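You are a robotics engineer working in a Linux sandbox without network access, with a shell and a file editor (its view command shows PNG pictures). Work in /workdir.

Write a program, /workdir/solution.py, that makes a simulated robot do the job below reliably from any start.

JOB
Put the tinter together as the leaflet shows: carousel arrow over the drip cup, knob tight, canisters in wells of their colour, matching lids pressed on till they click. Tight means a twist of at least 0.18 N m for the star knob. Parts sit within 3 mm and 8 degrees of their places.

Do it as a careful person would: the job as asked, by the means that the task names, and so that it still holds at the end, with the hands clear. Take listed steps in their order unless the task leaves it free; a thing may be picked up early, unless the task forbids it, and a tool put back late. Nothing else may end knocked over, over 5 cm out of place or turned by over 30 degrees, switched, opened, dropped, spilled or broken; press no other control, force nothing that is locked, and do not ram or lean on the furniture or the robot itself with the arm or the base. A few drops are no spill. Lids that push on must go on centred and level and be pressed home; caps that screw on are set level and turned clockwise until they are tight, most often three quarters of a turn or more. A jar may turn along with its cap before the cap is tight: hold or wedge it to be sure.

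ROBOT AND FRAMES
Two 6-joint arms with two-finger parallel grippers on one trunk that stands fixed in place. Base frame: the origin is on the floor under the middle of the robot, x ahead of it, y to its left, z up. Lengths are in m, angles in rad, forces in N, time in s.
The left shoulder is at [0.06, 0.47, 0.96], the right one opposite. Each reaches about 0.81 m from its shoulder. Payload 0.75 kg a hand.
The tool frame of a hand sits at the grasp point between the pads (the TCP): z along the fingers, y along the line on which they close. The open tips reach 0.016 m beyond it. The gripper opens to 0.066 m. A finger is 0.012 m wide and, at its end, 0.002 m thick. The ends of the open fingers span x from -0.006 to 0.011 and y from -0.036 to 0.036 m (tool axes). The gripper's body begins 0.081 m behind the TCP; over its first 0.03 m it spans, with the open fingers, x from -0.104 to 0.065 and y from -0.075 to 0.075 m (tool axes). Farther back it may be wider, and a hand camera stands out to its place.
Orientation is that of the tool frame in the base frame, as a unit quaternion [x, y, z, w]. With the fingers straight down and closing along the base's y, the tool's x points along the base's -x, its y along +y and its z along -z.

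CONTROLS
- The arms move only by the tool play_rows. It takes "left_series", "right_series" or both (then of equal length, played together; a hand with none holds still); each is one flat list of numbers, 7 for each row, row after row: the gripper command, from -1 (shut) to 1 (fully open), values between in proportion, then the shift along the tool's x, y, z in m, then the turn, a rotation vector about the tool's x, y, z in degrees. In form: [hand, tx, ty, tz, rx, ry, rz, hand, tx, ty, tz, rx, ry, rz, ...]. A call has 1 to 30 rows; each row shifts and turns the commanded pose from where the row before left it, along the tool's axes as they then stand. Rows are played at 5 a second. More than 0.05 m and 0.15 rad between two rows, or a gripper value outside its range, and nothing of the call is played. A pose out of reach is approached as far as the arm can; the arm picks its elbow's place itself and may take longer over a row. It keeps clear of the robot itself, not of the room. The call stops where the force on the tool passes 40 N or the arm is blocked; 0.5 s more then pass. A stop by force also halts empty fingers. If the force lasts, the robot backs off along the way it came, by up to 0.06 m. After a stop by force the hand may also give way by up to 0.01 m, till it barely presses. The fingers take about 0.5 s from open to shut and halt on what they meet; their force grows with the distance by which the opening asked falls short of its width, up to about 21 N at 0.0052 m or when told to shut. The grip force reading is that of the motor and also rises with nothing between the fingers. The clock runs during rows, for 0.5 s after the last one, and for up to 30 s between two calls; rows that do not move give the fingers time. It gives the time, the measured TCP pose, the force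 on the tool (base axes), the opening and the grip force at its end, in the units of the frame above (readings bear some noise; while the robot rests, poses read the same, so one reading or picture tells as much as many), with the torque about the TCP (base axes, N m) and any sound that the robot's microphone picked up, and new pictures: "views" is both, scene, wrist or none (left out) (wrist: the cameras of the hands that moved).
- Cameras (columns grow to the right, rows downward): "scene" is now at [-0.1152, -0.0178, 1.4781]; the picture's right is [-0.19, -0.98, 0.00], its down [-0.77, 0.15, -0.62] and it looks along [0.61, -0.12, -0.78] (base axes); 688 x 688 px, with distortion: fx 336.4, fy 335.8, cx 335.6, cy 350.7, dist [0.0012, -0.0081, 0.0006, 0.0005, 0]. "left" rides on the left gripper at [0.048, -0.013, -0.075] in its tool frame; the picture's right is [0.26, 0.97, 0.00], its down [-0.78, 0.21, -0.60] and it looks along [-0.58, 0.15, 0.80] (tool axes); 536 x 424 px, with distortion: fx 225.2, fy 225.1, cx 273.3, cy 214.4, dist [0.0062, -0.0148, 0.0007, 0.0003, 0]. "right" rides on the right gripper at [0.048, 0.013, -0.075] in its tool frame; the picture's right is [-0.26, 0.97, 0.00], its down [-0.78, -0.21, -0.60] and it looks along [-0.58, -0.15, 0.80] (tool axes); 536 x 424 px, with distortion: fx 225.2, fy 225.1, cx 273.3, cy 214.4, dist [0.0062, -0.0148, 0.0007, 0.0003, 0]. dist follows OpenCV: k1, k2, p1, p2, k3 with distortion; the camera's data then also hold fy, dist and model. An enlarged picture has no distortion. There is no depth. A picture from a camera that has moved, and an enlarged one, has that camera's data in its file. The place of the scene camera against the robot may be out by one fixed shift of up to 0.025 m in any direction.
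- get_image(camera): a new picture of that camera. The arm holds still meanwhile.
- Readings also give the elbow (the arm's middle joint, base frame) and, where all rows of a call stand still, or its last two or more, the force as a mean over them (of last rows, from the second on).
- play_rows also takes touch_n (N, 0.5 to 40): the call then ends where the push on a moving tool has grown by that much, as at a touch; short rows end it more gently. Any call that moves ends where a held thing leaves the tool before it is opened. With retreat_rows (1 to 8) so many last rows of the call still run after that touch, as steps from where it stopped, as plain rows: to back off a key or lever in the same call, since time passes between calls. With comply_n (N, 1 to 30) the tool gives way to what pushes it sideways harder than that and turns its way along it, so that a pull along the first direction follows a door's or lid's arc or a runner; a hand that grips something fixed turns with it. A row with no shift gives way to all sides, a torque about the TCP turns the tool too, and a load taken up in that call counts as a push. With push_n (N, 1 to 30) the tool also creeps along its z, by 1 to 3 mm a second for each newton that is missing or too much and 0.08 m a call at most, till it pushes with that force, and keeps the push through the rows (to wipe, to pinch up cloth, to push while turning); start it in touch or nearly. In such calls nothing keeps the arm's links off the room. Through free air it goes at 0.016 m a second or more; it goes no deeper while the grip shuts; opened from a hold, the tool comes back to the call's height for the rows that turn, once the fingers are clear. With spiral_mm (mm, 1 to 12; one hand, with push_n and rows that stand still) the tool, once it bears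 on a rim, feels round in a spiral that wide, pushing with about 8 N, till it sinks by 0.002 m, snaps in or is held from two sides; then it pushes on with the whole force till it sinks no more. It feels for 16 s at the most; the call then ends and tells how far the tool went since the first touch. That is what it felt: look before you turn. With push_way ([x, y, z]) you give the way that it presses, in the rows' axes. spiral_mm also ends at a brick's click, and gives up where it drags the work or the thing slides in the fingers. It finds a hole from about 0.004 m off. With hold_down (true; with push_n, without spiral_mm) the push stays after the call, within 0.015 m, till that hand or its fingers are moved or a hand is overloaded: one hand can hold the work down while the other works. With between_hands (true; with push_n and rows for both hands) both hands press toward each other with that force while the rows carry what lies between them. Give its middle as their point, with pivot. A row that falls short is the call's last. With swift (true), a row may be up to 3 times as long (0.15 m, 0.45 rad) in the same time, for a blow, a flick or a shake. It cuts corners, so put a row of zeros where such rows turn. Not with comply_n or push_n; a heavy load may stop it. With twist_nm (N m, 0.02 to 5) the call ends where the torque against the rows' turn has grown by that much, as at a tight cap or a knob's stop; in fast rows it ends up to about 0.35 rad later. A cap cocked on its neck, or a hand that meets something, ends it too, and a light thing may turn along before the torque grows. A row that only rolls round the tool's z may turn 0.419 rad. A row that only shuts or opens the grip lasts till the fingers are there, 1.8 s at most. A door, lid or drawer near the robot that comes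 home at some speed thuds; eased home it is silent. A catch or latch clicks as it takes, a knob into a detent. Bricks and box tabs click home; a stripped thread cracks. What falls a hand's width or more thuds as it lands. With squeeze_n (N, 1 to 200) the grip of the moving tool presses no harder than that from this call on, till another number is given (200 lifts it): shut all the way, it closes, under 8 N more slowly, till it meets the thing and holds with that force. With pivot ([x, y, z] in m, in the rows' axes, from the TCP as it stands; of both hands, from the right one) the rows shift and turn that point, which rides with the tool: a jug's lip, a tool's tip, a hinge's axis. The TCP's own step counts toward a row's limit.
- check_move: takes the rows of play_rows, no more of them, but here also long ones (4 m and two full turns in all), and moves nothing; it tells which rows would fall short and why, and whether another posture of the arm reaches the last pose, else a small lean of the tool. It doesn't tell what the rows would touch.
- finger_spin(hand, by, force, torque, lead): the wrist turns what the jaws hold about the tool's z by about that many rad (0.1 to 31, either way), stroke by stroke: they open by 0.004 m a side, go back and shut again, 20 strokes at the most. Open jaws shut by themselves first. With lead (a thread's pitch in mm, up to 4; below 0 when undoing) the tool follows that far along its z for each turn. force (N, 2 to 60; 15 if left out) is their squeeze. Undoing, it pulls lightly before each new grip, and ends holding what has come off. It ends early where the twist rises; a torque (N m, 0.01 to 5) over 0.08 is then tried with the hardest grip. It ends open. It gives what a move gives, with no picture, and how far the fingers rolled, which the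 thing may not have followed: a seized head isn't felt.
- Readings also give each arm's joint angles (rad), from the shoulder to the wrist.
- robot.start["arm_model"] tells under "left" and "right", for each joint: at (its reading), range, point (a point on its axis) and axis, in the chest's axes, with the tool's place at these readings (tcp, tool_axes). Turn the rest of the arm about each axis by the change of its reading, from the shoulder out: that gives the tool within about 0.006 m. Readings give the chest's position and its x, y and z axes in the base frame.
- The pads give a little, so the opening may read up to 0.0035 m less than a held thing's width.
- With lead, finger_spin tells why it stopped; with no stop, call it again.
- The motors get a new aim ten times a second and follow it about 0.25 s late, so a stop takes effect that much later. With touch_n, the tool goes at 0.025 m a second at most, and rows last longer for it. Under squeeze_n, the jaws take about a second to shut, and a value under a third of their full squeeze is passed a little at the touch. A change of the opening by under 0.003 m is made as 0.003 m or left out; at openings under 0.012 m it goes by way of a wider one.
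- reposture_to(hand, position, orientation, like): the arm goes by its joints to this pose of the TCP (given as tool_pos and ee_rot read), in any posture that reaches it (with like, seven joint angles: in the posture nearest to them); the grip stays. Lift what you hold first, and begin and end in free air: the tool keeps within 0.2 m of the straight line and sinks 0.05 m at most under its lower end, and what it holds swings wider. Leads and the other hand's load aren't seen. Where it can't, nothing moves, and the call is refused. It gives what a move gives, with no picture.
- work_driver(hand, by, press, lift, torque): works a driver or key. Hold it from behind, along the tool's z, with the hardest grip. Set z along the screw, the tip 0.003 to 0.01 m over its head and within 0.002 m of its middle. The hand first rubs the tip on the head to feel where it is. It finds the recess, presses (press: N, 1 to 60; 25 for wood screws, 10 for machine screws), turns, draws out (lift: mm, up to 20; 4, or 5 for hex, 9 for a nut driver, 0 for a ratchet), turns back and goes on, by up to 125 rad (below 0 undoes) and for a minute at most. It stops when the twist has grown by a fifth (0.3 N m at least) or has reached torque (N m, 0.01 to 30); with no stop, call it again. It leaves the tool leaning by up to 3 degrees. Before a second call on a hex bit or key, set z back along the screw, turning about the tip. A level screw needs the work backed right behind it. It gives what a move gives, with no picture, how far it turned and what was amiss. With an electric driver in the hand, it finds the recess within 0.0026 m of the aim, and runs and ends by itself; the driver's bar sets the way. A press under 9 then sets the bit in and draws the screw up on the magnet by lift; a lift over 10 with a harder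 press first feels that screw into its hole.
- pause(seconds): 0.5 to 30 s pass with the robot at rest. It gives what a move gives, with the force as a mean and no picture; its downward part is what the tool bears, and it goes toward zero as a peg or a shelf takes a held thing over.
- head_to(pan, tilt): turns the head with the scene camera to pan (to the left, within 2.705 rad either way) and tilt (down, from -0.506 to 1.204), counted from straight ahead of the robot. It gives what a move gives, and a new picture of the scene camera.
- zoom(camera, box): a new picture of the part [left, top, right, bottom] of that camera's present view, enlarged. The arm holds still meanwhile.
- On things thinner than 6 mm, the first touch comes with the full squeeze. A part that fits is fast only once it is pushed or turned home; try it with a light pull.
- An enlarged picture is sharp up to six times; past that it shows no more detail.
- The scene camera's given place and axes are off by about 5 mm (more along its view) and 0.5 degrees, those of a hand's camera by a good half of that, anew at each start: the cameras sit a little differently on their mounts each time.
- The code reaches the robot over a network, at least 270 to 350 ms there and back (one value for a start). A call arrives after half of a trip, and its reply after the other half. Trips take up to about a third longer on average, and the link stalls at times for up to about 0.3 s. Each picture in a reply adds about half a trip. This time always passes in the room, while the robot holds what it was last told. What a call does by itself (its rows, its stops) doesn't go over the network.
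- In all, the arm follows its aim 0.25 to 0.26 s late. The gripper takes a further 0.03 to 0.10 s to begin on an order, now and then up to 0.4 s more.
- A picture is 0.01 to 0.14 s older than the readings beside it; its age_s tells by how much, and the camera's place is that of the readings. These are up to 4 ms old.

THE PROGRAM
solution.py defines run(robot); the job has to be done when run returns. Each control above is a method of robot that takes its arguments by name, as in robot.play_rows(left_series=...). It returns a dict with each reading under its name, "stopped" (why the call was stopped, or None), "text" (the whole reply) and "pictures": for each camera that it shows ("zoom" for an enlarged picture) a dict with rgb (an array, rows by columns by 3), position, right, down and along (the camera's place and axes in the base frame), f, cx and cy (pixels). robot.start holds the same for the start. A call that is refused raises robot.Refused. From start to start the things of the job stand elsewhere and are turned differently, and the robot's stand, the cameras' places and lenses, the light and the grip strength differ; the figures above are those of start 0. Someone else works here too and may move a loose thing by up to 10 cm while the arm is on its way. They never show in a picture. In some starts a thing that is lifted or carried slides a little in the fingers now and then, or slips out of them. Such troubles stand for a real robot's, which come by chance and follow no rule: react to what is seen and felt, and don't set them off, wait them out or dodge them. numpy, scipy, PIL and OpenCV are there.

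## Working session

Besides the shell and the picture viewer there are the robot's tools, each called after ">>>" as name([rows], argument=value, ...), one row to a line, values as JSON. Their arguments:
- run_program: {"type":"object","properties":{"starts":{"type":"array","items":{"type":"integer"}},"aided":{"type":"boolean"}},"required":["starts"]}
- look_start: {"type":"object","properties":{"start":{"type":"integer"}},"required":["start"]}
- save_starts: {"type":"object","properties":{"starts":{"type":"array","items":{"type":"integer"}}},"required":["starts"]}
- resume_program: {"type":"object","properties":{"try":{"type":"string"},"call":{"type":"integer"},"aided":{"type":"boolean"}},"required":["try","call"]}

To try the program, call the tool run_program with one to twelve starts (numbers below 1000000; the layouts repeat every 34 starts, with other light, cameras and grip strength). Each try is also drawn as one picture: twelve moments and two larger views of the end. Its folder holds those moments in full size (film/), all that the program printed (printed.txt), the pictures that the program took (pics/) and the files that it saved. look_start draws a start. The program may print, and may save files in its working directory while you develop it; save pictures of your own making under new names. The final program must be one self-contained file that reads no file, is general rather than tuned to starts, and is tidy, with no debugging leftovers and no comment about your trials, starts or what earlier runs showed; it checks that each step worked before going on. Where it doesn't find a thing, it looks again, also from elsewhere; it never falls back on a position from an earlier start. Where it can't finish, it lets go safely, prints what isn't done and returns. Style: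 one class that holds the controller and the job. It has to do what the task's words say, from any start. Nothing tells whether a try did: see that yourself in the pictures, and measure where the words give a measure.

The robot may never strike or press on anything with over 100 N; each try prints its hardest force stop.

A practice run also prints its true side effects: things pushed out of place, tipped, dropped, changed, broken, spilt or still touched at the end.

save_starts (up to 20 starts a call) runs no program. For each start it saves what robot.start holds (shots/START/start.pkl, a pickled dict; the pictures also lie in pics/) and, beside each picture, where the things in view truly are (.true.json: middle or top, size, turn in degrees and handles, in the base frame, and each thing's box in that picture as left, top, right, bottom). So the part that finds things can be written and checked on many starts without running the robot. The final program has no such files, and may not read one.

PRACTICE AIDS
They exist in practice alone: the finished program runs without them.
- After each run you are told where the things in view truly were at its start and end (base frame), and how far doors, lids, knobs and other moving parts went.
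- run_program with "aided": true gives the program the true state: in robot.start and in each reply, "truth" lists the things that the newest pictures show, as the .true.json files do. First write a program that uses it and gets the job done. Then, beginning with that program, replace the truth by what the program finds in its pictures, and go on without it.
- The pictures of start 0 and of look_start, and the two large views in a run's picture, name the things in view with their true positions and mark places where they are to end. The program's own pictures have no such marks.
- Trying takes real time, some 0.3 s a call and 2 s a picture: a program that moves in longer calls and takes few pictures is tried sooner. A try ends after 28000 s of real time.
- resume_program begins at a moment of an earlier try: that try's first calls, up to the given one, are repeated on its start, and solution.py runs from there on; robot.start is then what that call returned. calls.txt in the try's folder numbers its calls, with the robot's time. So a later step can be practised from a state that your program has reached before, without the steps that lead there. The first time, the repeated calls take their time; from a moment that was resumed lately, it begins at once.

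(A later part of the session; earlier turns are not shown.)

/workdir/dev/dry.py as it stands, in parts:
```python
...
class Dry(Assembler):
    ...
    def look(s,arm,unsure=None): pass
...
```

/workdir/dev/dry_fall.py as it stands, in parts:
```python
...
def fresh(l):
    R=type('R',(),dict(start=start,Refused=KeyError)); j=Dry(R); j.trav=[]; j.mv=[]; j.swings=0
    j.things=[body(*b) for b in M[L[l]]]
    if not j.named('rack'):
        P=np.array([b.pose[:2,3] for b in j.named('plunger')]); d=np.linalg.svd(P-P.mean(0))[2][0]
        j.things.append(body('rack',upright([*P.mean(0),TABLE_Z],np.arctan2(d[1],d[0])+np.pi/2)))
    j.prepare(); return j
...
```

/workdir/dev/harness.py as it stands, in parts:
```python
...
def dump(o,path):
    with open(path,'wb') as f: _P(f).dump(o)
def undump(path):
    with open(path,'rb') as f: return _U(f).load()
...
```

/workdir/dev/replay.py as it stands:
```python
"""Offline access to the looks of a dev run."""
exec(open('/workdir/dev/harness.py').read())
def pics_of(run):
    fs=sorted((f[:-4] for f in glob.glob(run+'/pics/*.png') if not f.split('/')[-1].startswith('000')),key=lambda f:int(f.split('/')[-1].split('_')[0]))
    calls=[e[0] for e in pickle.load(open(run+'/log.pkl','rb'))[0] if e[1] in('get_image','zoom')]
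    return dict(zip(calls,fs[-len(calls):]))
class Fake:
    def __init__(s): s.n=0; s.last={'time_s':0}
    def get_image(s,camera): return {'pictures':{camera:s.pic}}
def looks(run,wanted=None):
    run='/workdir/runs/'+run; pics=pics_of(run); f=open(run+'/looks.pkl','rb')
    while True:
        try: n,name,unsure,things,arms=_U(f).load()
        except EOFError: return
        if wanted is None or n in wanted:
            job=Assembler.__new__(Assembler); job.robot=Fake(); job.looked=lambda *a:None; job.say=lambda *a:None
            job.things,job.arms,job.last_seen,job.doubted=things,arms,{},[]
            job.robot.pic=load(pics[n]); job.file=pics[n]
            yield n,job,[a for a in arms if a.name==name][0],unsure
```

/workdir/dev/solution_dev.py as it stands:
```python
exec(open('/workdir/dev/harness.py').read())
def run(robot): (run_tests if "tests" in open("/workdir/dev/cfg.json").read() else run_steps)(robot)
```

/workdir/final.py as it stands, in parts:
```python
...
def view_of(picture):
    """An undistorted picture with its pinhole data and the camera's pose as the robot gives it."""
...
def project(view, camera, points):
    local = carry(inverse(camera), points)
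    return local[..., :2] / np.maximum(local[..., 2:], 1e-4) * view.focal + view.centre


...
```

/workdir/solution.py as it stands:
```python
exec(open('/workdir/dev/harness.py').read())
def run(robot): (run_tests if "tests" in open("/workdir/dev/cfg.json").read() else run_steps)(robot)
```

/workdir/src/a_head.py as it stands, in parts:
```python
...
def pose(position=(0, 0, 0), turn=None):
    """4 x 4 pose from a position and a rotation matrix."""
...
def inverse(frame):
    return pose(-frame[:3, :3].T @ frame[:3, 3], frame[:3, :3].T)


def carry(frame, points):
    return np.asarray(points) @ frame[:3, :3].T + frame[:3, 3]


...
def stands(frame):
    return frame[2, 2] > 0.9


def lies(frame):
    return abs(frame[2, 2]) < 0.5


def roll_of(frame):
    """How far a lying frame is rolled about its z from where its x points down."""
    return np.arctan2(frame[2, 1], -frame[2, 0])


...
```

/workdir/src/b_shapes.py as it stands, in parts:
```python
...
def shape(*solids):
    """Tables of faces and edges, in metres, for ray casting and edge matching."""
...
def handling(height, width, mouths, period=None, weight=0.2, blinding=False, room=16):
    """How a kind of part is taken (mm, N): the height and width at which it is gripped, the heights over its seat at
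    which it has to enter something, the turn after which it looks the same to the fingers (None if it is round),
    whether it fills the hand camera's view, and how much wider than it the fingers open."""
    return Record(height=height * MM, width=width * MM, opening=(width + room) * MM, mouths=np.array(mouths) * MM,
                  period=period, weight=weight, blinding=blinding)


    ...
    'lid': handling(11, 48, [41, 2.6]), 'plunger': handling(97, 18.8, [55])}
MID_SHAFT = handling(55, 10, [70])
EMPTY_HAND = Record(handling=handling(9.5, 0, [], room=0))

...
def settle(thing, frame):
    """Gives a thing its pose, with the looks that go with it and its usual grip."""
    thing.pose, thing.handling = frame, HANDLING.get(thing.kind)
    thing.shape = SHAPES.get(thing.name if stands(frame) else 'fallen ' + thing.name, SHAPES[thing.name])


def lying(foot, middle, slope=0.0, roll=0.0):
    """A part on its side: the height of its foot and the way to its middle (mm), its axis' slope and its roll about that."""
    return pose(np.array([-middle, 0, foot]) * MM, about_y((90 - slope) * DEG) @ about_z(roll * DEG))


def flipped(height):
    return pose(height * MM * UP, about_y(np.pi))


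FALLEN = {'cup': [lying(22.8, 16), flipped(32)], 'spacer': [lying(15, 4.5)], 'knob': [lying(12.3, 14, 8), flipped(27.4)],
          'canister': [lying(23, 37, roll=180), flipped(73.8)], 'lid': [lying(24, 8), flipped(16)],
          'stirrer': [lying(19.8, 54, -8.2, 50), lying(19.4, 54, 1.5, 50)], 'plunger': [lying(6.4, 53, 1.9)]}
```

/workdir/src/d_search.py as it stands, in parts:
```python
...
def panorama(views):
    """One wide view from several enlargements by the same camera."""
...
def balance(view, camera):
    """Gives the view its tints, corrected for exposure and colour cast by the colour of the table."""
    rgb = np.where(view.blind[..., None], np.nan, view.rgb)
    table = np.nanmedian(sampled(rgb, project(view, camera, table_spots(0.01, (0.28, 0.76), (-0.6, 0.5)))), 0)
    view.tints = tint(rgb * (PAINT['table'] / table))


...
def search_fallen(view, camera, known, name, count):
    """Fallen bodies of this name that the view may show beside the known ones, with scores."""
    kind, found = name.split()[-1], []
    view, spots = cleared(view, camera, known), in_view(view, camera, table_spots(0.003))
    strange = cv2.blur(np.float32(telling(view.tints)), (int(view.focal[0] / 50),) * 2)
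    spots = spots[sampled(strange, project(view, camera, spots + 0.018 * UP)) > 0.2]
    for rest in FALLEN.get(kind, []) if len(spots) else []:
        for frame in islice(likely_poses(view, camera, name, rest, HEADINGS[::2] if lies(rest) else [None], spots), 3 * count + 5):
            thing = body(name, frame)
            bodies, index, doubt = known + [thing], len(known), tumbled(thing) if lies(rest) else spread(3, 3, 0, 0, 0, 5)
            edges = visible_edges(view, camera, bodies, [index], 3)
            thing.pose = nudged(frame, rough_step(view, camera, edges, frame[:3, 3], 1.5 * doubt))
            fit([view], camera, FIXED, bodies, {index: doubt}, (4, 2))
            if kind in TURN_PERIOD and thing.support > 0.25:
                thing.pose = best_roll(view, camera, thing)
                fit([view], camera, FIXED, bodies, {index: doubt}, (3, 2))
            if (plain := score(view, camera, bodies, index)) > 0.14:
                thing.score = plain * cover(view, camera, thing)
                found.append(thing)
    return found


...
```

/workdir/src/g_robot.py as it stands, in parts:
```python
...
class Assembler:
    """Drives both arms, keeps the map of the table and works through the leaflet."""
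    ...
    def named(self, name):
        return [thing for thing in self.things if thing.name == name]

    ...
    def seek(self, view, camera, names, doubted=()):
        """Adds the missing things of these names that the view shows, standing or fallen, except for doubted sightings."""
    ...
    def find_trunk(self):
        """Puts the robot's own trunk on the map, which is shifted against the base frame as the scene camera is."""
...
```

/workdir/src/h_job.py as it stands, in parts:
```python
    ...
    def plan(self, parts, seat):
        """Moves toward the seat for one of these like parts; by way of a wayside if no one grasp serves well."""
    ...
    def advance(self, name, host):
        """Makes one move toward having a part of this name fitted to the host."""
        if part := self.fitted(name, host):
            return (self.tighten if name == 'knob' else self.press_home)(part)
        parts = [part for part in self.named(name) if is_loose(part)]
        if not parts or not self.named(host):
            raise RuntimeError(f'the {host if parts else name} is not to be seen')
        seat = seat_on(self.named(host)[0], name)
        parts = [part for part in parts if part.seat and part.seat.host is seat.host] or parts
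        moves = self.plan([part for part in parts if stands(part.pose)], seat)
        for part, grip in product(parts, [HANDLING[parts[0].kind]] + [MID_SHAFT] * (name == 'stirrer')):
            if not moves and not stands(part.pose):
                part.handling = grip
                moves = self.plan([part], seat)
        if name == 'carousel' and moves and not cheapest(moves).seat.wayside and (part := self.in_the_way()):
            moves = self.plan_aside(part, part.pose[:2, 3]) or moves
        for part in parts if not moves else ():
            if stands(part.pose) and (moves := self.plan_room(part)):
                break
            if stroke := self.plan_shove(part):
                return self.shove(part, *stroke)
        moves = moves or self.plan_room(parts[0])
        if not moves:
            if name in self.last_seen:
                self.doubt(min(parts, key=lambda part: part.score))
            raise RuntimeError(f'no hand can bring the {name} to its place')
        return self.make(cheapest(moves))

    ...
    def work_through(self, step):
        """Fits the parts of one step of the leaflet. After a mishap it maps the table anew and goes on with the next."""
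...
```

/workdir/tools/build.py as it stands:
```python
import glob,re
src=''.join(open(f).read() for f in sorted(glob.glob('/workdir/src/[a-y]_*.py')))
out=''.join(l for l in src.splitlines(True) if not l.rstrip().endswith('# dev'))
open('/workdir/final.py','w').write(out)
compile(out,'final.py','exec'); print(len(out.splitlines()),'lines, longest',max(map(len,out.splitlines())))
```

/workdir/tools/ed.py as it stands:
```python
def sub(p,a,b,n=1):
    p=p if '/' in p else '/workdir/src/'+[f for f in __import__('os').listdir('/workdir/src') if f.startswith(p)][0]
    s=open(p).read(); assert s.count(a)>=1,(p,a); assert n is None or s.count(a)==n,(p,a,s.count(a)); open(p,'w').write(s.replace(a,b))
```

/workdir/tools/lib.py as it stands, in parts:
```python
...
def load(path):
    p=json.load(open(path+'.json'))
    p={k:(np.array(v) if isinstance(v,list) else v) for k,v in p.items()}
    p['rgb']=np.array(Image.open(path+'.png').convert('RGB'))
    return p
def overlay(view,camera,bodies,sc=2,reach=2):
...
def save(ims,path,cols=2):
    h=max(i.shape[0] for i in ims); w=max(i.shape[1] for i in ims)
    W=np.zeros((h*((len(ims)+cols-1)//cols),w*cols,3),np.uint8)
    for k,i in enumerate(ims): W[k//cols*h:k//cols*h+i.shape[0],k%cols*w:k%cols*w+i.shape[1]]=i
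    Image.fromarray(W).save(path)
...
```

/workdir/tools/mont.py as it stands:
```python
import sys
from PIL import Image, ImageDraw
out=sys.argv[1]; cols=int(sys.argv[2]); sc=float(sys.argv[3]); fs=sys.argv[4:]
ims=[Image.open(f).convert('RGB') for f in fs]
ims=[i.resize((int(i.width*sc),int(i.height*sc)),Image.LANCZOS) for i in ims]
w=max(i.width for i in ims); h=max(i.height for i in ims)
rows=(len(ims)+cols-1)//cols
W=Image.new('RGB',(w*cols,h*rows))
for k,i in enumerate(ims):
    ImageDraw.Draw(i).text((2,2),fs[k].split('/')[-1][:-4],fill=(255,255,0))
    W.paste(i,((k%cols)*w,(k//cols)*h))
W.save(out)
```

View /workdir/runs/042_start10/survey_400.jpg

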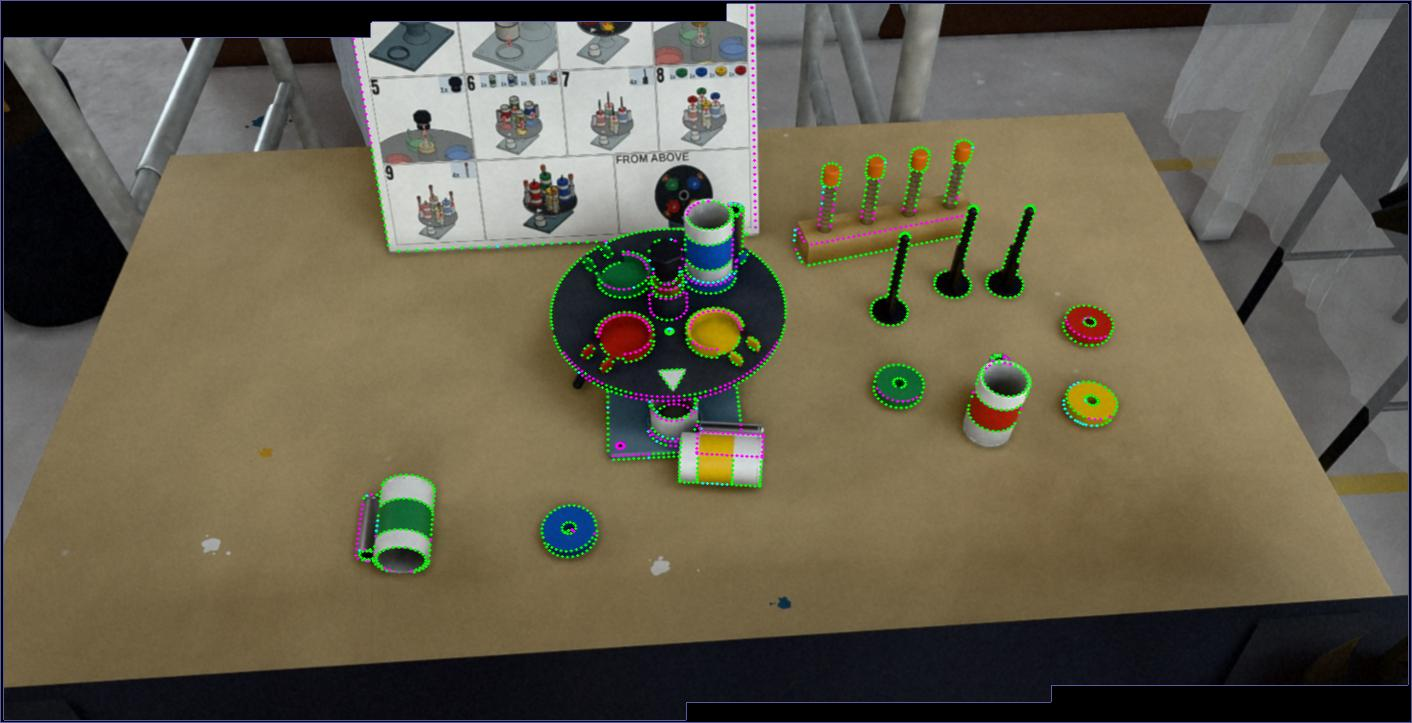

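```bash
cd /workdir && rm -rf /tmp/cases && cat > /tmp/t1.py <<'E'
import sys
sys.argv=['x','canister','0']; _k=__name__; __name__='x'; exec(open('/workdir/dev/dry_wide.py').read())
def state(run,n):
    _,st,stt=undump('/workdir/runs/%s/state_%s.pkl'%(run,n)); c=fresh(0); c.things=st['things']; c.arms=st['arms']; c.scene_error=st['scene_error']; c.robot.start=stt
    for t in c.things: settle(t,t.pose)
    c.rng=np.random.default_rng(0); c.verbose=True
    return c
exec(open('/workdir/dev/replay.py').read())
for n,j,arm,u in looks('042_start11',[555,564,573]):
    c=state('042_start11',561); c.find_trunk()
    view,cam=Assembler.look(j,arm); balance(view,cam); j.things.append(c.things[-1]); j.last_seen={'yellow canister':0}; j.seek(view,cam,['yellow canister']); b=j.named('yellow canister')
    print(n,[(t.score,t.pose[:3,2:].T) for t in b]); save([overlay(view,cam,j.things,2)],'/tmp/m%d.jpg'%n,1)
    c.things+=b
    try: c.work_through([('yellow canister','carousel')])
    except RuntimeError as e: print(e)
E
timeout 550 python /tmp/t1.py 2>&1 | grep -v travel | cut -c1-200 | uniq | head -60
```

```text
    trunk [6.9 0.0 0.0]
555 [(np.float64(0.0839470987469858), array([[ 0.8633,  0.5046,  0.0104],
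       [ 0.1833, -0.2329,  0.7629]]))]
    yellow canister right lean/heading [50.0 210.0] 210.00 cost 1.75 1.92 final
    trunk [6.9 0.0 0.0]
564 [(np.float64(0.18052820146424892), array([[-0.8576, -0.514 ,  0.0153],
       [ 0.2549, -0.192 ,  0.763 ]]))]
    shove right [  2.0989  40.     210.    ] [ 0.2283 -0.1529  0.74  ] [ 0.2127 -0.2415  0.74  ] [ 0.2269 -0.2683  0.7718]
    shove right [  1.5725  40.     200.    ] [ 0.2442 -0.2117  0.74  ] [ 0.1992 -0.2897  0.74  ] [ 0.2285 -0.3016  0.7718]
    shove right [  2.0498  40.     200.    ] [ 0.2239 -0.2436  0.74  ] [ 0.2083 -0.3322  0.74  ] [ 0.2407 -0.3308  0.7718]
    yellow canister right lean/heading [60.0 110.0] 110.00 cost 8.87 5.36 final
    trunk [6.9 0.0 0.0]
573 [(np.float64(0.1727828869448642), array([[-0.8594, -0.5112, -0.005 ],
       [ 0.2552, -0.1917,  0.763 ]]))]
    shove right [  2.3739  40.     210.    ] [ 0.2284 -0.1551  0.74  ] [ 0.2128 -0.2437  0.74  ] [ 0.2277 -0.2685  0.7716]
    shove right [  2.2248  40.     160.    ] [ 0.2079 -0.3278  0.74  ] [ 0.2529 -0.2498  0.74  ] [ 0.2583 -0.2094  0.7716]
    yellow canister right lean/heading [60.0 120.0] 120.00 cost 5.35 3.30 final
```

```bash
cd /workdir && python tools/mont.py /tmp/m.jpg 2 0.7 /tmp/m555.jpg /tmp/m564.jpg
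```

```text
(no output)
```

View /tmp/m.jpg

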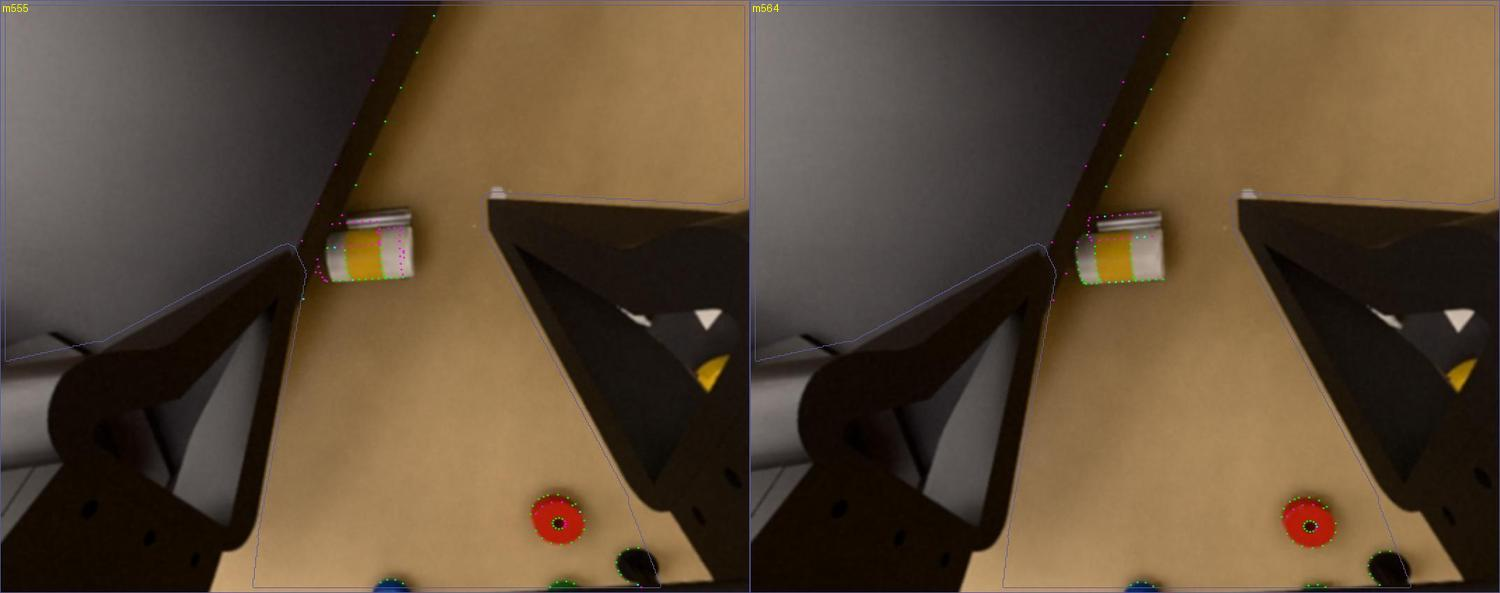

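```bash
cd /workdir && cat dev/t_fallen.py | head -30; grep -H "seek .*canister (" runs/0[34]*/trace.txt | grep -v "np.float64(1.0))$" | sed 's/np.float64//g' | cut -c1-170 | awk -F: '{print}' | head -70
```

```text
exec(open('/workdir/dev/harness.py').read())
import sys
def survey_view(run,k):
    fs=sorted(glob.glob('/workdir/runs/%s/pics/*zoom.png'%run),key=lambda f:int(os.path.basename(f).split('_')[0]))[3*k:3*k+3]
    return panorama([view_of(load(f[:-4])) for f in fs])
def job_at(run,n):
    step,st,start=undump('/workdir/runs/%s/state_%d.pkl'%(run,n))
    j=Dev.__new__(Dev); vars(j).update(st); j.say=lambda *a:None
    return j
def survey_index(run,n):
    c=[int(l.split()[0]) for l in open('/workdir/runs/%s/calls.txt'%run) if 'zoom' in l]
    return int(np.abs(np.array(c[2::3])-n).argmin())
runs/032_start0/trace.txt:193 t346   seek green canister ((0.27), [0.278, -0.244, 0.763], (0.0)) ((0.25), [0.307, -0.321, 0.763], (0.0))
runs/033_start119/trace.txt:243 t351   seek green canister ((0.28), [0.325, -0.126, 0.763], (0.0))
runs/033_start119/trace.txt:243 t351   seek blue canister ((0.36), [0.309, -0.471, 0.763], (-0.0)) ((0.36), [0.309, -0.471, 0.763], (-0.0))
runs/033_start120/trace.txt:195 t273   seek green canister ((0.07), [0.546, -0.126, 0.763], (0.0))
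runs/033_start120/trace.txt:244 t340   seek blue canister ((0.44), [0.336, -0.442, 0.763], (0.0)) ((0.17), [0.373, -0.516, 0.763], (0.0))
runs/038_start232/trace.txt:345 t595   seek green canister ((0.44), [0.664, -0.47, 0.763], (0.0)) ((0.34), [0.662, -0.469, 0.763], (0.1))
runs/038_start232/trace.txt:396 t663   seek blue canister ((0.28), [0.324, -0.473, 0.763], (0.0))
runs/038_start233/trace.txt:335 t611   seek green canister ((0.36), [0.278, -0.036, 0.763], (0.0))
runs/041_start2/trace.txt:406 t684   seek blue canister ((0.17), [0.476, -0.272, 0.763], (0.0))
runs/041_start2/trace.txt:484 t813   seek blue canister ((0.27), [0.243, -0.054, 0.763], (-0.0))
runs/041_start2/trace.txt:587 t998   seek blue canister ((0.28), [0.699, -0.189, 0.814], (-1.0))
runs/042_start10/trace.txt:292 t446   seek green canister ((0.37), [0.276, -0.035, 0.763], (0.0))
runs/042_start10/trace.txt:350 t534   seek yellow canister ((0.22), [0.397, -0.087, 0.763], (0.0))
runs/042_start10/trace.txt:400 t623   seek green canister ((0.56), [0.386, 0.235, 0.763], (0.0)) ((0.56), [0.386, 0.235, 0.763], (0.0))
runs/042_start10/trace.txt:576 t1053   seek yellow canister ((0.23), [0.375, -0.075, 0.763], (-0.0)) ((0.1), [0.413, -0.001, 0.763], (0.0))
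runs/042_start10/trace.txt:608 t1121   seek yellow canister ((0.5), [0.408, -0.16, 0.763], (0.0)) ((0.38), [0.409, -0.162, 0.763], (-0.1)) ((0.24), [0.409, -0.077, 0.763]
runs/042_start11/trace.txt:420 t631   seek yellow canister ((0.11), [0.254, -0.19, 0.763], (-0.0))
runs/042_start11/trace.txt:451 t703   seek yellow canister ((0.18), [0.254, -0.191, 0.763], (-0.0)) ((0.16), [0.253, -0.19, 0.763], (0.0))
runs/042_start11/trace.txt:492 t786   seek yellow canister ((0.2), [0.253, -0.191, 0.763], (0.0)) ((0.07), [0.191, -0.229, 0.763], (-0.1))
runs/042_start11/trace.txt:501 t818   seek yellow canister ((0.23), [0.254, -0.191, 0.763], (-0.0)) ((0.17), [0.253, -0.191, 0.763], (0.0))
runs/042_start11/trace.txt:510 t848   seek yellow canister ((0.17), [0.254, -0.191, 0.763], (-0.0)) ((0.14), [0.252, -0.19, 0.763], (0.1))
runs/042_start11/trace.txt:519 t878   seek yellow canister ((0.17), [0.253, -0.191, 0.763], (-0.0)) ((0.15), [0.254, -0.191, 0.763], (-0.0))
runs/042_start11/trace.txt:528 t910   seek yellow canister ((0.25), [0.254, -0.191, 0.763], (-0.0))
runs/042_start11/trace.txt:537 t940   seek yellow canister ((0.21), [0.254, -0.191, 0.763], (0.0)) ((0.17), [0.254, -0.191, 0.763], (-0.0))
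runs/042_start11/trace.txt:546 t970   seek yellow canister ((0.23), [0.255, -0.192, 0.763], (0.0)) ((0.19), [0.253, -0.191, 0.762], (0.0)) ((0.19), [0.255, -0.191, 0.763]
runs/042_start11/trace.txt:555 t1001   seek yellow canister ((0.22), [0.254, -0.191, 0.763], (0.0)) ((0.08), [0.191, -0.228, 0.763], (-0.0))
runs/042_start11/trace.txt:564 t1033   seek yellow canister ((0.26), [0.255, -0.191, 0.763], (-0.0)) ((0.25), [0.255, -0.191, 0.764], (-0.0))
runs/042_start11/trace.txt:573 t1063   seek yellow canister ((0.19), [0.257, -0.196, 0.763], (-0.0)) ((0.19), [0.255, -0.192, 0.763], (0.0))
runs/042_start11/trace.txt:582 t1093   seek yellow canister ((0.21), [0.254, -0.191, 0.763], (0.0))
```

```bash
cd /workdir && cat > dev/t_lying.py <<'E'
"""Search for lying canisters on stored surveys and scout views."""
exec(open('/workdir/dev/replay.py').read())
import sys
CASES=[('033_start119',243,'green'),('033_start119',243,'blue'),('033_start120',244,'blue'),('038_start232',345,'green'),('038_start232',396,'blue'),('038_start233',335,'green'),
 ('041_start2',406,'blue'),('041_start2',484,'blue'),('042_start10',292,'green'),('042_start10',350,'yellow'),('042_start10',400,'green'),('042_start10',576,'yellow'),('042_start10',608,'yellow'),
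 ('042_start11',420,'yellow'),('042_start11',451,'yellow'),('042_start11',492,'yellow'),('042_start11',555,'yellow'),('042_start11',564,'yellow')]
def case(run,n,paint):
    d='/workdir/runs/'+run; pics=pics_of(d); name=paint+' canister'
    ns=sorted(int(f.split('_')[-1][:-4]) for f in glob.glob(d+'/state_*.pkl')); _,st,start=undump(d+'/state_%d.pkl'%min(k for k in ns if k>=n))
    j=Assembler.__new__(Assembler); vars(j).update(st); j.robot=Record(start=start); j.say=lambda *a:None; j.find_trunk(); trunk=j.things[-1]
    if 'zoom' in pics[n]:
        view=panorama([view_of(load(pics[k])) for k in (n-2,n-1,n)]); cam=j.scene_error@view.given; things=j.things
    else:
        _,k,arm,_=next(looks(run,[n])); view,cam=Assembler.look(k,arm); things=k.things+[trunk]
    for t in things: settle(t,t.pose)
    return view,cam,[t for t in things if t.name!=name],name
def all_cases():
    if not os.path.exists('/tmp/lying.pkl'): dump([case(*c) for c in CASES],'/tmp/lying.pkl')
    out=undump('/tmp/lying.pkl')
    for v,c,known,_ in out:
        balance(v,c)
    return out
def crop(view,cam,t,size=240):
    m=carry(t.pose,t.shape.middle); p=project(view,cam,m); h=.065*view.focal[0]/carry(inverse(cam),m)[2]; sc=size/(2*h)
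    im=overlay(Record(**{**vars(view),'rgb':view.rgb}),cam,[t],3); return cv2.resize(cv2.getRectSubPix(im,(int(6*h),)*2,tuple(3*p)),(size,size),interpolation=cv2.INTER_AREA)
if __name__=='__main__':
    ims=[]
    for c,(view,cam,known,name) in zip(CASES,all_cases()):
        t0=time.time(); found=sorted(search_fallen(view,cam,known,name,1),key=lambda t:-t.score)
        print(c,'%.0fs'%(time.time()-t0),[('%.2f'%t.score,(t.pose[:2,3]*1e3).round().tolist(),'ax%.0f'%(np.arctan2(t.pose[1,2],t.pose[0,2])/DEG),'roll%.0f'%(roll_of(t.pose)/DEG)) for t in found[:3]],flush=True)
        if found: ims.append(crop(view,cam,found[0]))
    save(ims,'/tmp/m.jpg',6)
E
rm -f /tmp/lying.pkl; timeout 570 python dev/t_lying.py
```

```text
('033_start119', 243, 'green') 2s [('0.33', [324.0, -126.0], 'ax171', 'roll-69'), ('0.17', [251.0, -114.0], 'ax-9', 'roll119')]
('033_start119', 243, 'blue') 2s [('0.36', [309.0, -470.0], 'ax-95', 'roll69'), ('0.36', [309.0, -470.0], 'ax-95', 'roll69')]
('033_start120', 244, 'blue') 2s [('0.45', [336.0, -442.0], 'ax-63', 'roll66'), ('0.18', [373.0, -516.0], 'ax117', 'roll-67')]
('038_start232', 345, 'green') 1s [('0.47', [663.0, -469.0], 'ax-67', 'roll71'), ('0.47', [664.0, -470.0], 'ax-67', 'roll67')]
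('038_start232', 396, 'blue') 1s [('0.29', [325.0, -473.0], 'ax-180', 'roll68')]
('038_start233', 335, 'green') 2s [('0.41', [277.0, -36.0], 'ax-154', 'roll70')]
('041_start2', 406, 'blue') 2s [('0.31', [475.0, -271.0], 'ax149', 'roll-69'), ('0.29', [476.0, -272.0], 'ax149', 'roll-69')]
('041_start2', 484, 'blue') 2s [('0.28', [243.0, -54.0], 'ax-76', 'roll67')]
('042_start10', 292, 'green') 2s [('0.38', [276.0, -35.0], 'ax84', 'roll-70')]
('042_start10', 350, 'yellow') 2s [('0.23', [398.0, -86.0], 'ax85', 'roll166'), ('0.21', [397.0, -87.0], 'ax81', 'roll161'), ('0.10', [407.0, -3.0], 'ax-93', 'roll-164')]
('042_start10', 400, 'green') 2s [('0.55', [386.0, 235.0], 'ax-178', 'roll-70'), ('0.25', [312.0, 233.0], 'ax2', 'roll67')]
('042_start10', 576, 'yellow') 2s [('0.22', [375.0, -75.0], 'ax62', 'roll171'), ('0.11', [414.0, -1.0], 'ax-117', 'roll-168')]
('042_start10', 608, 'yellow') 2s [('0.50', [409.0, -160.0], 'ax90', 'roll-69'), ('0.41', [408.0, -162.0], 'ax87', 'roll-70'), ('0.24', [409.0, -77.0], 'ax-90', 'roll71')]
('042_start11', 420, 'yellow') 1s [('0.13', [254.0, -190.0], 'ax-149', 'roll175')]
('042_start11', 451, 'yellow') 1s [('0.16', [254.0, -191.0], 'ax-149', 'roll-147')]
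('042_start11', 492, 'yellow') 1s [('0.19', [254.0, -192.0], 'ax-150', 'roll-143'), ('0.07', [182.0, -233.0], 'ax30', 'roll163')]
('042_start11', 555, 'yellow') 1s [('0.08', [183.0, -233.0], 'ax30', 'roll152')]
('042_start11', 564, 'yellow') 1s [('0.18', [255.0, -192.0], 'ax-149', 'roll-136')]
```

View /tmp/m.jpg

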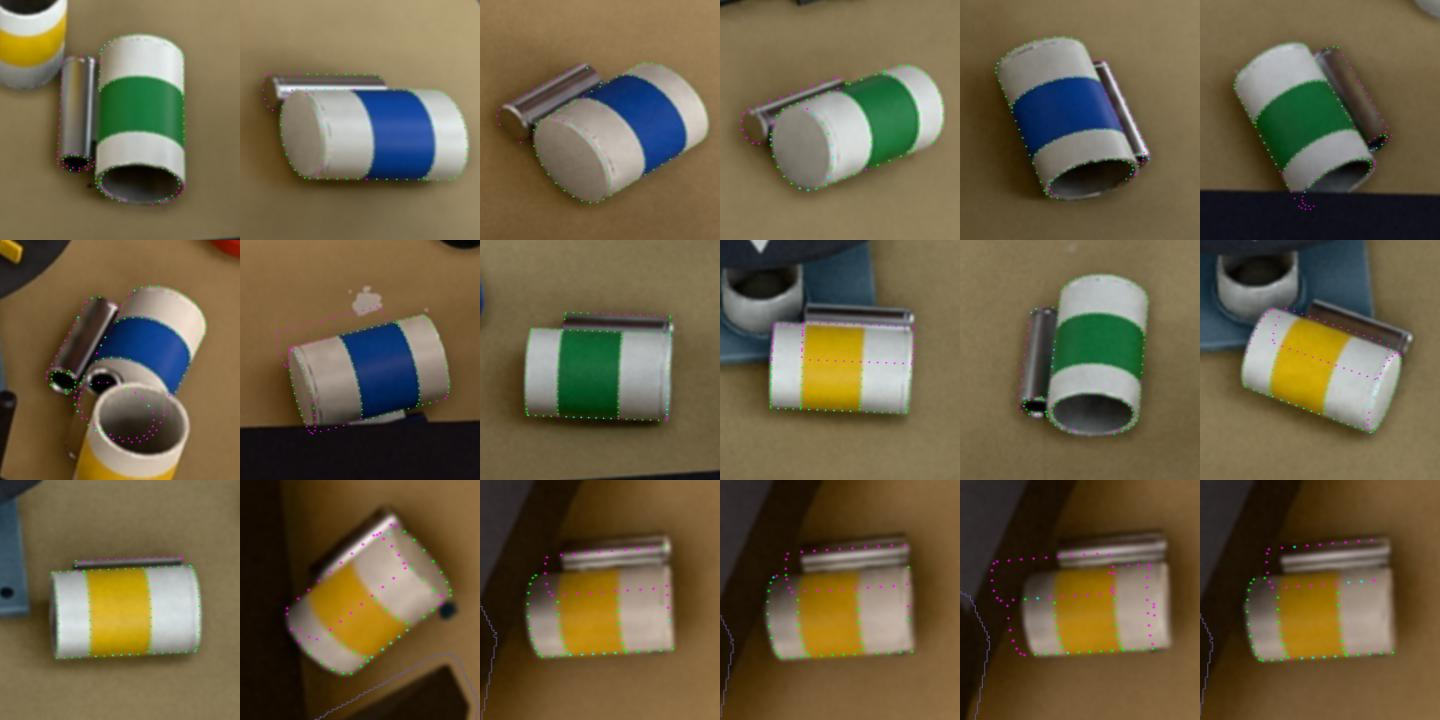

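```bash
cd /workdir && python - <<'E'
exec(open('tools/ed.py').read())
sub('b_',"""          'canister': [lying(23, 37, roll=180), flipped(73.8)], 'lid': [lying(24, 8), flipped(16)],
""","""          'canister': [lying(23, 37, roll=68.5), lying(23, 37, roll=-68.5), flipped(73.8)], 'lid': [lying(24, 8), flipped(16)],
""")
sub('d_',"""            if kind in TURN_PERIOD and thing.support > 0.25:
                thing.pose = best_roll""","""            if kind in TURN_PERIOD and thing.support > 0.25 and not (kind == 'canister' and lies(rest)):
                thing.pose = best_roll""")
E
timeout 570 python dev/t_lying.py
```

```text
('033_start119', 243, 'green') 2s [('0.32', [324.0, -126.0], 'ax171', 'roll-68'), ('0.22', [324.0, -126.0], 'ax171', 'roll67'), ('0.17', [251.0, -114.0], 'ax-9', 'roll69')]
('033_start119', 243, 'blue') 2s [('0.36', [309.0, -470.0], 'ax-95', 'roll69'), ('0.25', [309.0, -470.0], 'ax-95', 'roll-69'), ('0.20', [312.0, -471.0], 'ax-98', 'roll-68')]
('033_start120', 244, 'blue') 2s [('0.45', [336.0, -442.0], 'ax-63', 'roll69'), ('0.28', [336.0, -442.0], 'ax-63', 'roll-67'), ('0.17', [373.0, -515.0], 'ax117', 'roll-69')]
('038_start232', 345, 'green') 2s [('0.47', [663.0, -469.0], 'ax-67', 'roll66'), ('0.30', [664.0, -469.0], 'ax-67', 'roll-70'), ('0.17', [693.0, -542.0], 'ax114', 'roll-67')]
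('038_start232', 396, 'blue') 2s [('0.28', [324.0, -472.0], 'ax180', 'roll66'), ('0.22', [324.0, -473.0], 'ax180', 'roll-66'), ('0.12', [241.0, -473.0], 'ax-1', 'roll-73')]
('038_start233', 335, 'green') 2s [('0.41', [277.0, -36.0], 'ax-154', 'roll67'), ('0.28', [277.0, -36.0], 'ax-154', 'roll-70'), ('0.19', [204.0, -73.0], 'ax26', 'roll-67')]
('041_start2', 406, 'blue') 2s [('0.29', [475.0, -271.0], 'ax149', 'roll-69'), ('0.22', [473.0, -273.0], 'ax147', 'roll-69'), ('0.17', [474.0, -271.0], 'ax149', 'roll67')]
('041_start2', 484, 'blue') 2s [('0.43', [243.0, -54.0], 'ax-76', 'roll-70'), ('0.29', [243.0, -54.0], 'ax-76', 'roll67'), ('0.23', [262.0, -135.0], 'ax104', 'roll69')]
('042_start10', 292, 'green') 3s [('0.41', [276.0, -35.0], 'ax84', 'roll-70'), ('0.32', [276.0, -36.0], 'ax83', 'roll-68'), ('0.32', [276.0, -36.0], 'ax83', 'roll-69')]
('042_start10', 350, 'yellow') 3s [('0.29', [397.0, -86.0], 'ax84', 'roll-71'), ('0.22', [396.0, -87.0], 'ax82', 'roll67'), ('0.22', [397.0, -87.0], 'ax82', 'roll68')]
('042_start10', 400, 'green') 2s [('0.56', [386.0, 235.0], 'ax-178', 'roll-67'), ('0.32', [386.0, 235.0], 'ax-178', 'roll68'), ('0.25', [312.0, 233.0], 'ax2', 'roll69')]
('042_start10', 576, 'yellow') 2s [('0.35', [375.0, -75.0], 'ax62', 'roll-65'), ('0.34', [375.0, -75.0], 'ax62', 'roll-73'), ('0.26', [375.0, -75.0], 'ax62', 'roll71')]
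('042_start10', 608, 'yellow') 2s [('0.53', [409.0, -160.0], 'ax90', 'roll-66'), ('0.46', [410.0, -160.0], 'ax91', 'roll-75'), ('0.29', [408.0, -161.0], 'ax90', 'roll68')]
('042_start11', 420, 'yellow') 1s [('0.23', [255.0, -191.0], 'ax-150', 'roll-70'), ('0.17', [254.0, -190.0], 'ax-148', 'roll67'), ('0.11', [185.0, -231.0], 'ax29', 'roll68')]
('042_start11', 451, 'yellow') 1s [('0.24', [254.0, -191.0], 'ax-149', 'roll-71'), ('0.15', [254.0, -191.0], 'ax-149', 'roll67'), ('0.12', [183.0, -234.0], 'ax31', 'roll69')]
('042_start11', 492, 'yellow') 1s [('0.27', [254.0, -191.0], 'ax-149', 'roll-69'), ('0.15', [254.0, -191.0], 'ax-149', 'roll67'), ('0.12', [182.0, -234.0], 'ax30', 'roll70')]
('042_start11', 555, 'yellow') 1s [('0.29', [255.0, -191.0], 'ax-149', 'roll-70'), ('0.16', [255.0, -191.0], 'ax-150', 'roll67'), ('0.15', [184.0, -233.0], 'ax30', 'roll68')]
('042_start11', 564, 'yellow') 1s [('0.24', [255.0, -192.0], 'ax-149', 'roll-70'), ('0.15', [255.0, -192.0], 'ax-149', 'roll68'), ('0.14', [184.0, -234.0], 'ax31', 'roll69')]
```

View /tmp/m.jpg

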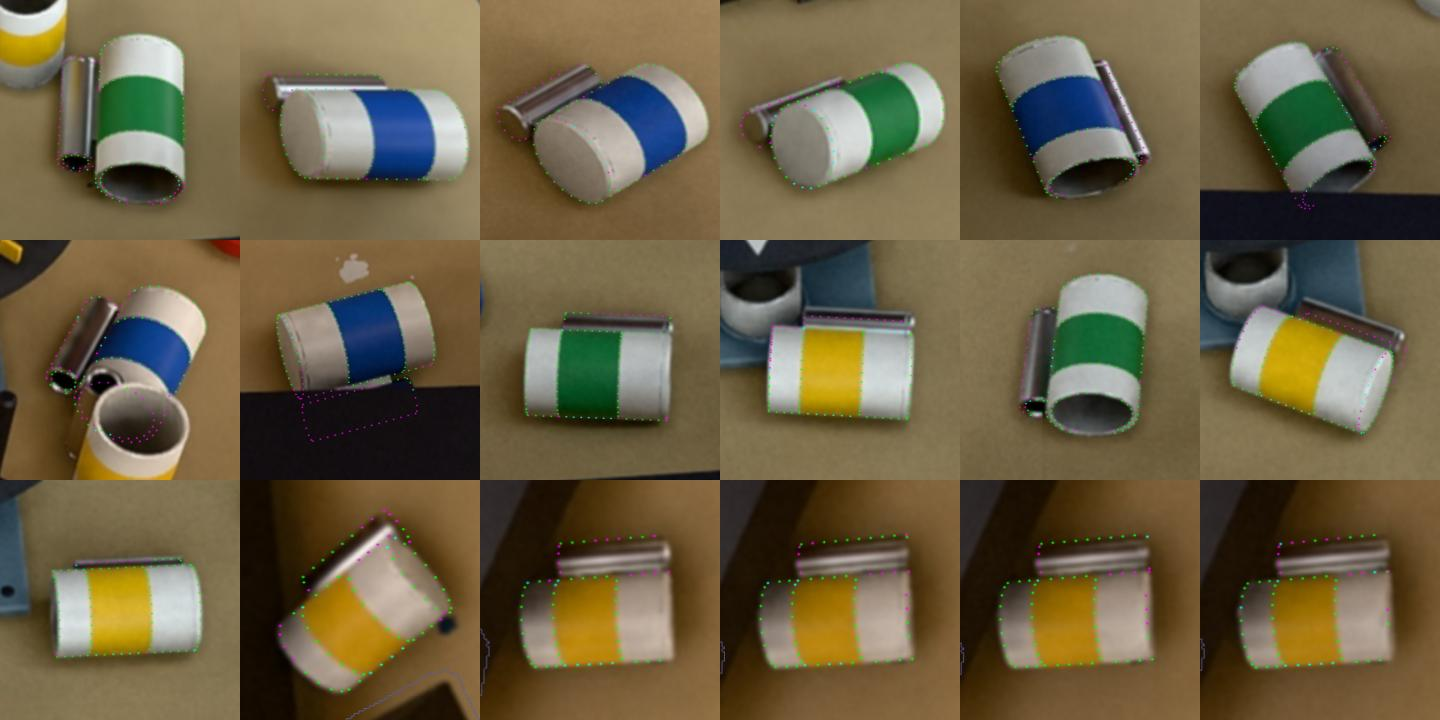

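```bash
cd /workdir && python - <<'E'
exec(open('tools/ed.py').read())
sub('b_',"""MID_SHAFT = handling(55, 10, [70])
""","""SPARE_GRIPS = {'stirrer': [55 * MM], 'canister': [40 * MM, 14 * MM]}
""")
sub('h_',"""        for part, grip in product(parts, [HANDLING[parts[0].kind]] + [MID_SHAFT] * (name == 'stirrer')):
            if not moves and not stands(part.pose):
                part.handling = grip
                moves = self.plan([part], seat)
""","""        usual = HANDLING[parts[0].kind]
        for part, height in product(parts, [usual.height, *SPARE_GRIPS.get(parts[0].kind, [])]):
            if not moves and not stands(part.pose):
                part.handling = Record(**{**vars(usual), 'height': height})
                moves = self.plan([part], seat)
""")
E
grep -n "MID_SHAFT" src/*.py dev/*.py; timeout 300 python /tmp/t1.py 2>&1 | grep -v travel | cut -c1-200 | uniq | head -30
(python dev/dry_wide.py canister 4 0 1 2 3 4 5 6 7 8 9 10 11 > /tmp/w1.txt 2>&1 &) ; (python dev/dry_wide.py canister 4 12 13 14 15 16 17 18 19 27 28 29 30 > /tmp/w2.txt 2>&1 &) ; sleep 240; cat /tmp/w1.txt /tmp/w2.txt | cut -c1-170
```

```text
    trunk [6.9 0.0 0.0]
555 [(np.float64(0.2922034539373348), array([[-0.8594, -0.5109, -0.019 ],
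       [ 0.2549, -0.191 ,  0.7633]]))]
    yellow canister right lean/heading [120.0 60.0] 60.00 cost 2.06 2.09 [0.0 1.0 0.0 340.0 -9.7 763.0]
    yellow canister left lean/heading [-50.0 250.0] -110.00 cost 1.33 1.74 [0.0 0.0 1.0 340.0 47.3 740.0]
    yellow canister right lean/heading [30.0 190.0] 190.00 cost 1.04 1.24 final
    trunk [6.9 0.0 0.0]
564 [(np.float64(0.23944752381453346), array([[-0.8569, -0.5155, -0.0034],
       [ 0.255 , -0.1917,  0.7632]]))]
    yellow canister right lean/heading [120.0 60.0] 60.00 cost 2.19 2.25 [0.0 1.0 0.0 340.0 -9.7 763.0]
    yellow canister left lean/heading [-50.0 250.0] -110.00 cost 1.33 1.74 [0.0 0.0 1.0 340.0 47.3 740.0]
    yellow canister right lean/heading [30.0 190.0] 190.00 cost 1.04 1.24 final
    trunk [6.9 0.0 0.0]
573 [(np.float64(0.25600844533660966), array([[-0.8586, -0.5126, -0.0049],
       [ 0.2552, -0.1917,  0.763 ]]))]
    yellow canister right lean/heading [120.0 60.0] 60.00 cost 2.33 2.46 [0.5 0.9 0.0 321.5 -4.7 763.0]
    yellow canister left lean/heading [-50.0 250.0] -110.00 cost 1.31 1.74 [0.0 0.0 1.0 340.0 47.3 740.0]
    yellow canister right lean/heading [30.0 190.0] 190.00 cost 1.04 1.24 final
canister 0,0 ok   [ 0.39 -0.23] r0.18 far0.41 yaw 97 z0 38s 0  ca2w ca2w
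canister 0,1 ok   [ 0.26 -0.38] r0.38 far0.22 yaw 152 z0 41s 0  ca1w ca2w
canister 0,2 ok   [ 0.29 -0.43] r0.40 far0.23 yaw 107 z0 17s 0  ca2w
canister 0,3 ok   [ 0.35 -0.28] r0.25 far0.35 yaw 85 z0 38s 0  ca1w ca2w
canister 1,0 ok   [ 0.37 -0.12] r0.18 far0.47 yaw 215 z1 2s 0  
canister 12,0 ok   [ 0.38 -0.6 ] r0.42 far0.35 yaw 32 z0 6s 0  
canister 12,1 ok   [ 0.32 -0.38] r0.28 far0.27 yaw 71 z0 16s 0  ca2w
canister 12,2 ok   [ 0.51 -0.48] r0.26 far0.45 yaw 124 z1 6s 0  
canister 12,3 ok   [ 0.33 -0.26] r0.23 far0.34 yaw 217 z0 16s 0  ca8w
canister 13,0 ok   [ 0.33 -0.45] r0.50 far0.27 yaw 34 z0 5s 0  
canister 13,1 ok   [ 0.25 -0.2 ] r0.35 far0.33 yaw 307 z0 57s 0  ca6w ca5w
canister 13,2 ok   [ 0.39 -0.36] r0.39 far0.35 yaw 267 z0 9s 0  
canister 13,3 ok   [ 0.31 -0.22] r0.32 far0.35 yaw 216 z0 15s 0  ca4w
```

```bash
cd /workdir; ps aux | grep "dry_wide" | grep -v grep | head; cat /tmp/w1.txt /tmp/w2.txt | cut -c1-170; grep -n "SPARE_GRIPS" src/*.py
```

```text
canister 0,0 ok   [ 0.39 -0.23] r0.18 far0.41 yaw 97 z0 38s 0  ca2w ca2w
canister 0,1 ok   [ 0.26 -0.38] r0.38 far0.22 yaw 152 z0 41s 0  ca1w ca2w
canister 0,2 ok   [ 0.29 -0.43] r0.40 far0.23 yaw 107 z0 17s 0  ca2w
canister 0,3 ok   [ 0.35 -0.28] r0.25 far0.35 yaw 85 z0 38s 0  ca1w ca2w
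canister 1,0 ok   [ 0.37 -0.12] r0.18 far0.47 yaw 215 z1 2s 0  
canister 1,1 ok   [ 0.46 -0.34] r0.25 far0.42 yaw 129 z0 21s 0  ca2w
canister 1,2 ok   [ 0.49 -0.5 ] r0.40 far0.43 yaw 211 z0 18s 0  ca6f
canister 1,3 ok   [ 0.4  -0.57] r0.49 far0.35 yaw 81 z1 6s 0  
canister 2,0 ok   [ 0.24 -0.28] r0.36 far0.26 yaw 129 z1 11s 0  
canister 2,1 ok   [ 0.26 -0.46] r0.45 far0.20 yaw 193 z0 39s 0  ca2w ca2w
canister 2,2 ok   [ 0.49 -0.28] r0.17 far0.47 yaw 158 z0 41s 0  ca3w ca2w
canister 2,3 ok   [ 0.51 -0.27] r0.16 far0.49 yaw 124 z0 41s 0  ca4w ca2w
canister 3,0 ok   [ 0.4  -0.14] r0.18 far0.48 yaw 202 z0 25s 0  ca3w
canister 3,1 ok   [ 0.27 -0.22] r0.33 far0.32 yaw 72 z1 13s 0  
canister 3,2 ok   [0.21 0.01] r0.31 far0.49 yaw 81 z0 14s 0  ca6w
canister 12,0 ok   [ 0.38 -0.6 ] r0.42 far0.35 yaw 32 z0 6s 0  
canister 12,1 ok   [ 0.32 -0.38] r0.28 far0.27 yaw 71 z0 16s 0  ca2w
canister 12,2 ok   [ 0.51 -0.48] r0.26 far0.45 yaw 124 z1 6s 0  
canister 12,3 ok   [ 0.33 -0.26] r0.23 far0.34 yaw 217 z0 16s 0  ca8w
canister 13,0 ok   [ 0.33 -0.45] r0.50 far0.27 yaw 34 z0 5s 0  
canister 13,1 ok   [ 0.25 -0.2 ] r0.35 far0.33 yaw 307 z0 57s 0  ca6w ca5w
canister 13,2 ok   [ 0.39 -0.36] r0.39 far0.35 yaw 267 z0 9s 0  
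canister 13,3 ok   [ 0.31 -0.22] r0.32 far0.35 yaw 216 z0 15s 0  ca4w
canister 14,0 ok   [ 0.43 -0.34] r0.33 far0.39 yaw 359 z0 22s 0  ca3w
canister 14,1 ok   [ 0.26 -0.01] r0.29 far0.50 yaw 111 z0 15s 0  ca11w
canister 14,2 ok   [ 0.48 -0.33] r0.31 far0.45 yaw 324 z0 27s 0  ca2w
canister 14,3 ok   [0.22 0.02] r0.32 far0.48 yaw 51 z0 16s 0  ca2w
canister 15,0 ok   [ 0.57 -0.25] r0.14 far0.55 yaw 31 z0 43s 0  ca6w ca2w
canister 15,1 ok   [ 0.39 -0.26] r0.18 far0.40 yaw 354 z1 3s 0  
canister 15,2 ok   [ 0.32 -0.33] r0.29 far0.29 yaw 263 z0 43s 0  ca2w ca2w
canister 15,3 ok   [ 0.31 -0.32] r0.29 far0.29 yaw 232 z1 13s 0  
src/b_shapes.py:142:SPARE_GRIPS = {'stirrer': [55 * MM], 'canister': [40 * MM, 14 * MM]}
src/h_job.py:428:        for part, height in product(parts, [usual.height, *SPARE_GRIPS.get(parts[0].kind, [])]):
```

```bash
cd /workdir && pkill -f dry_wide; echo '{"until":20}' > dev/cfg.json; cp dev/solution_dev.py solution.py; python tools/build.py
```

```text
2006 lines, longest 145
```

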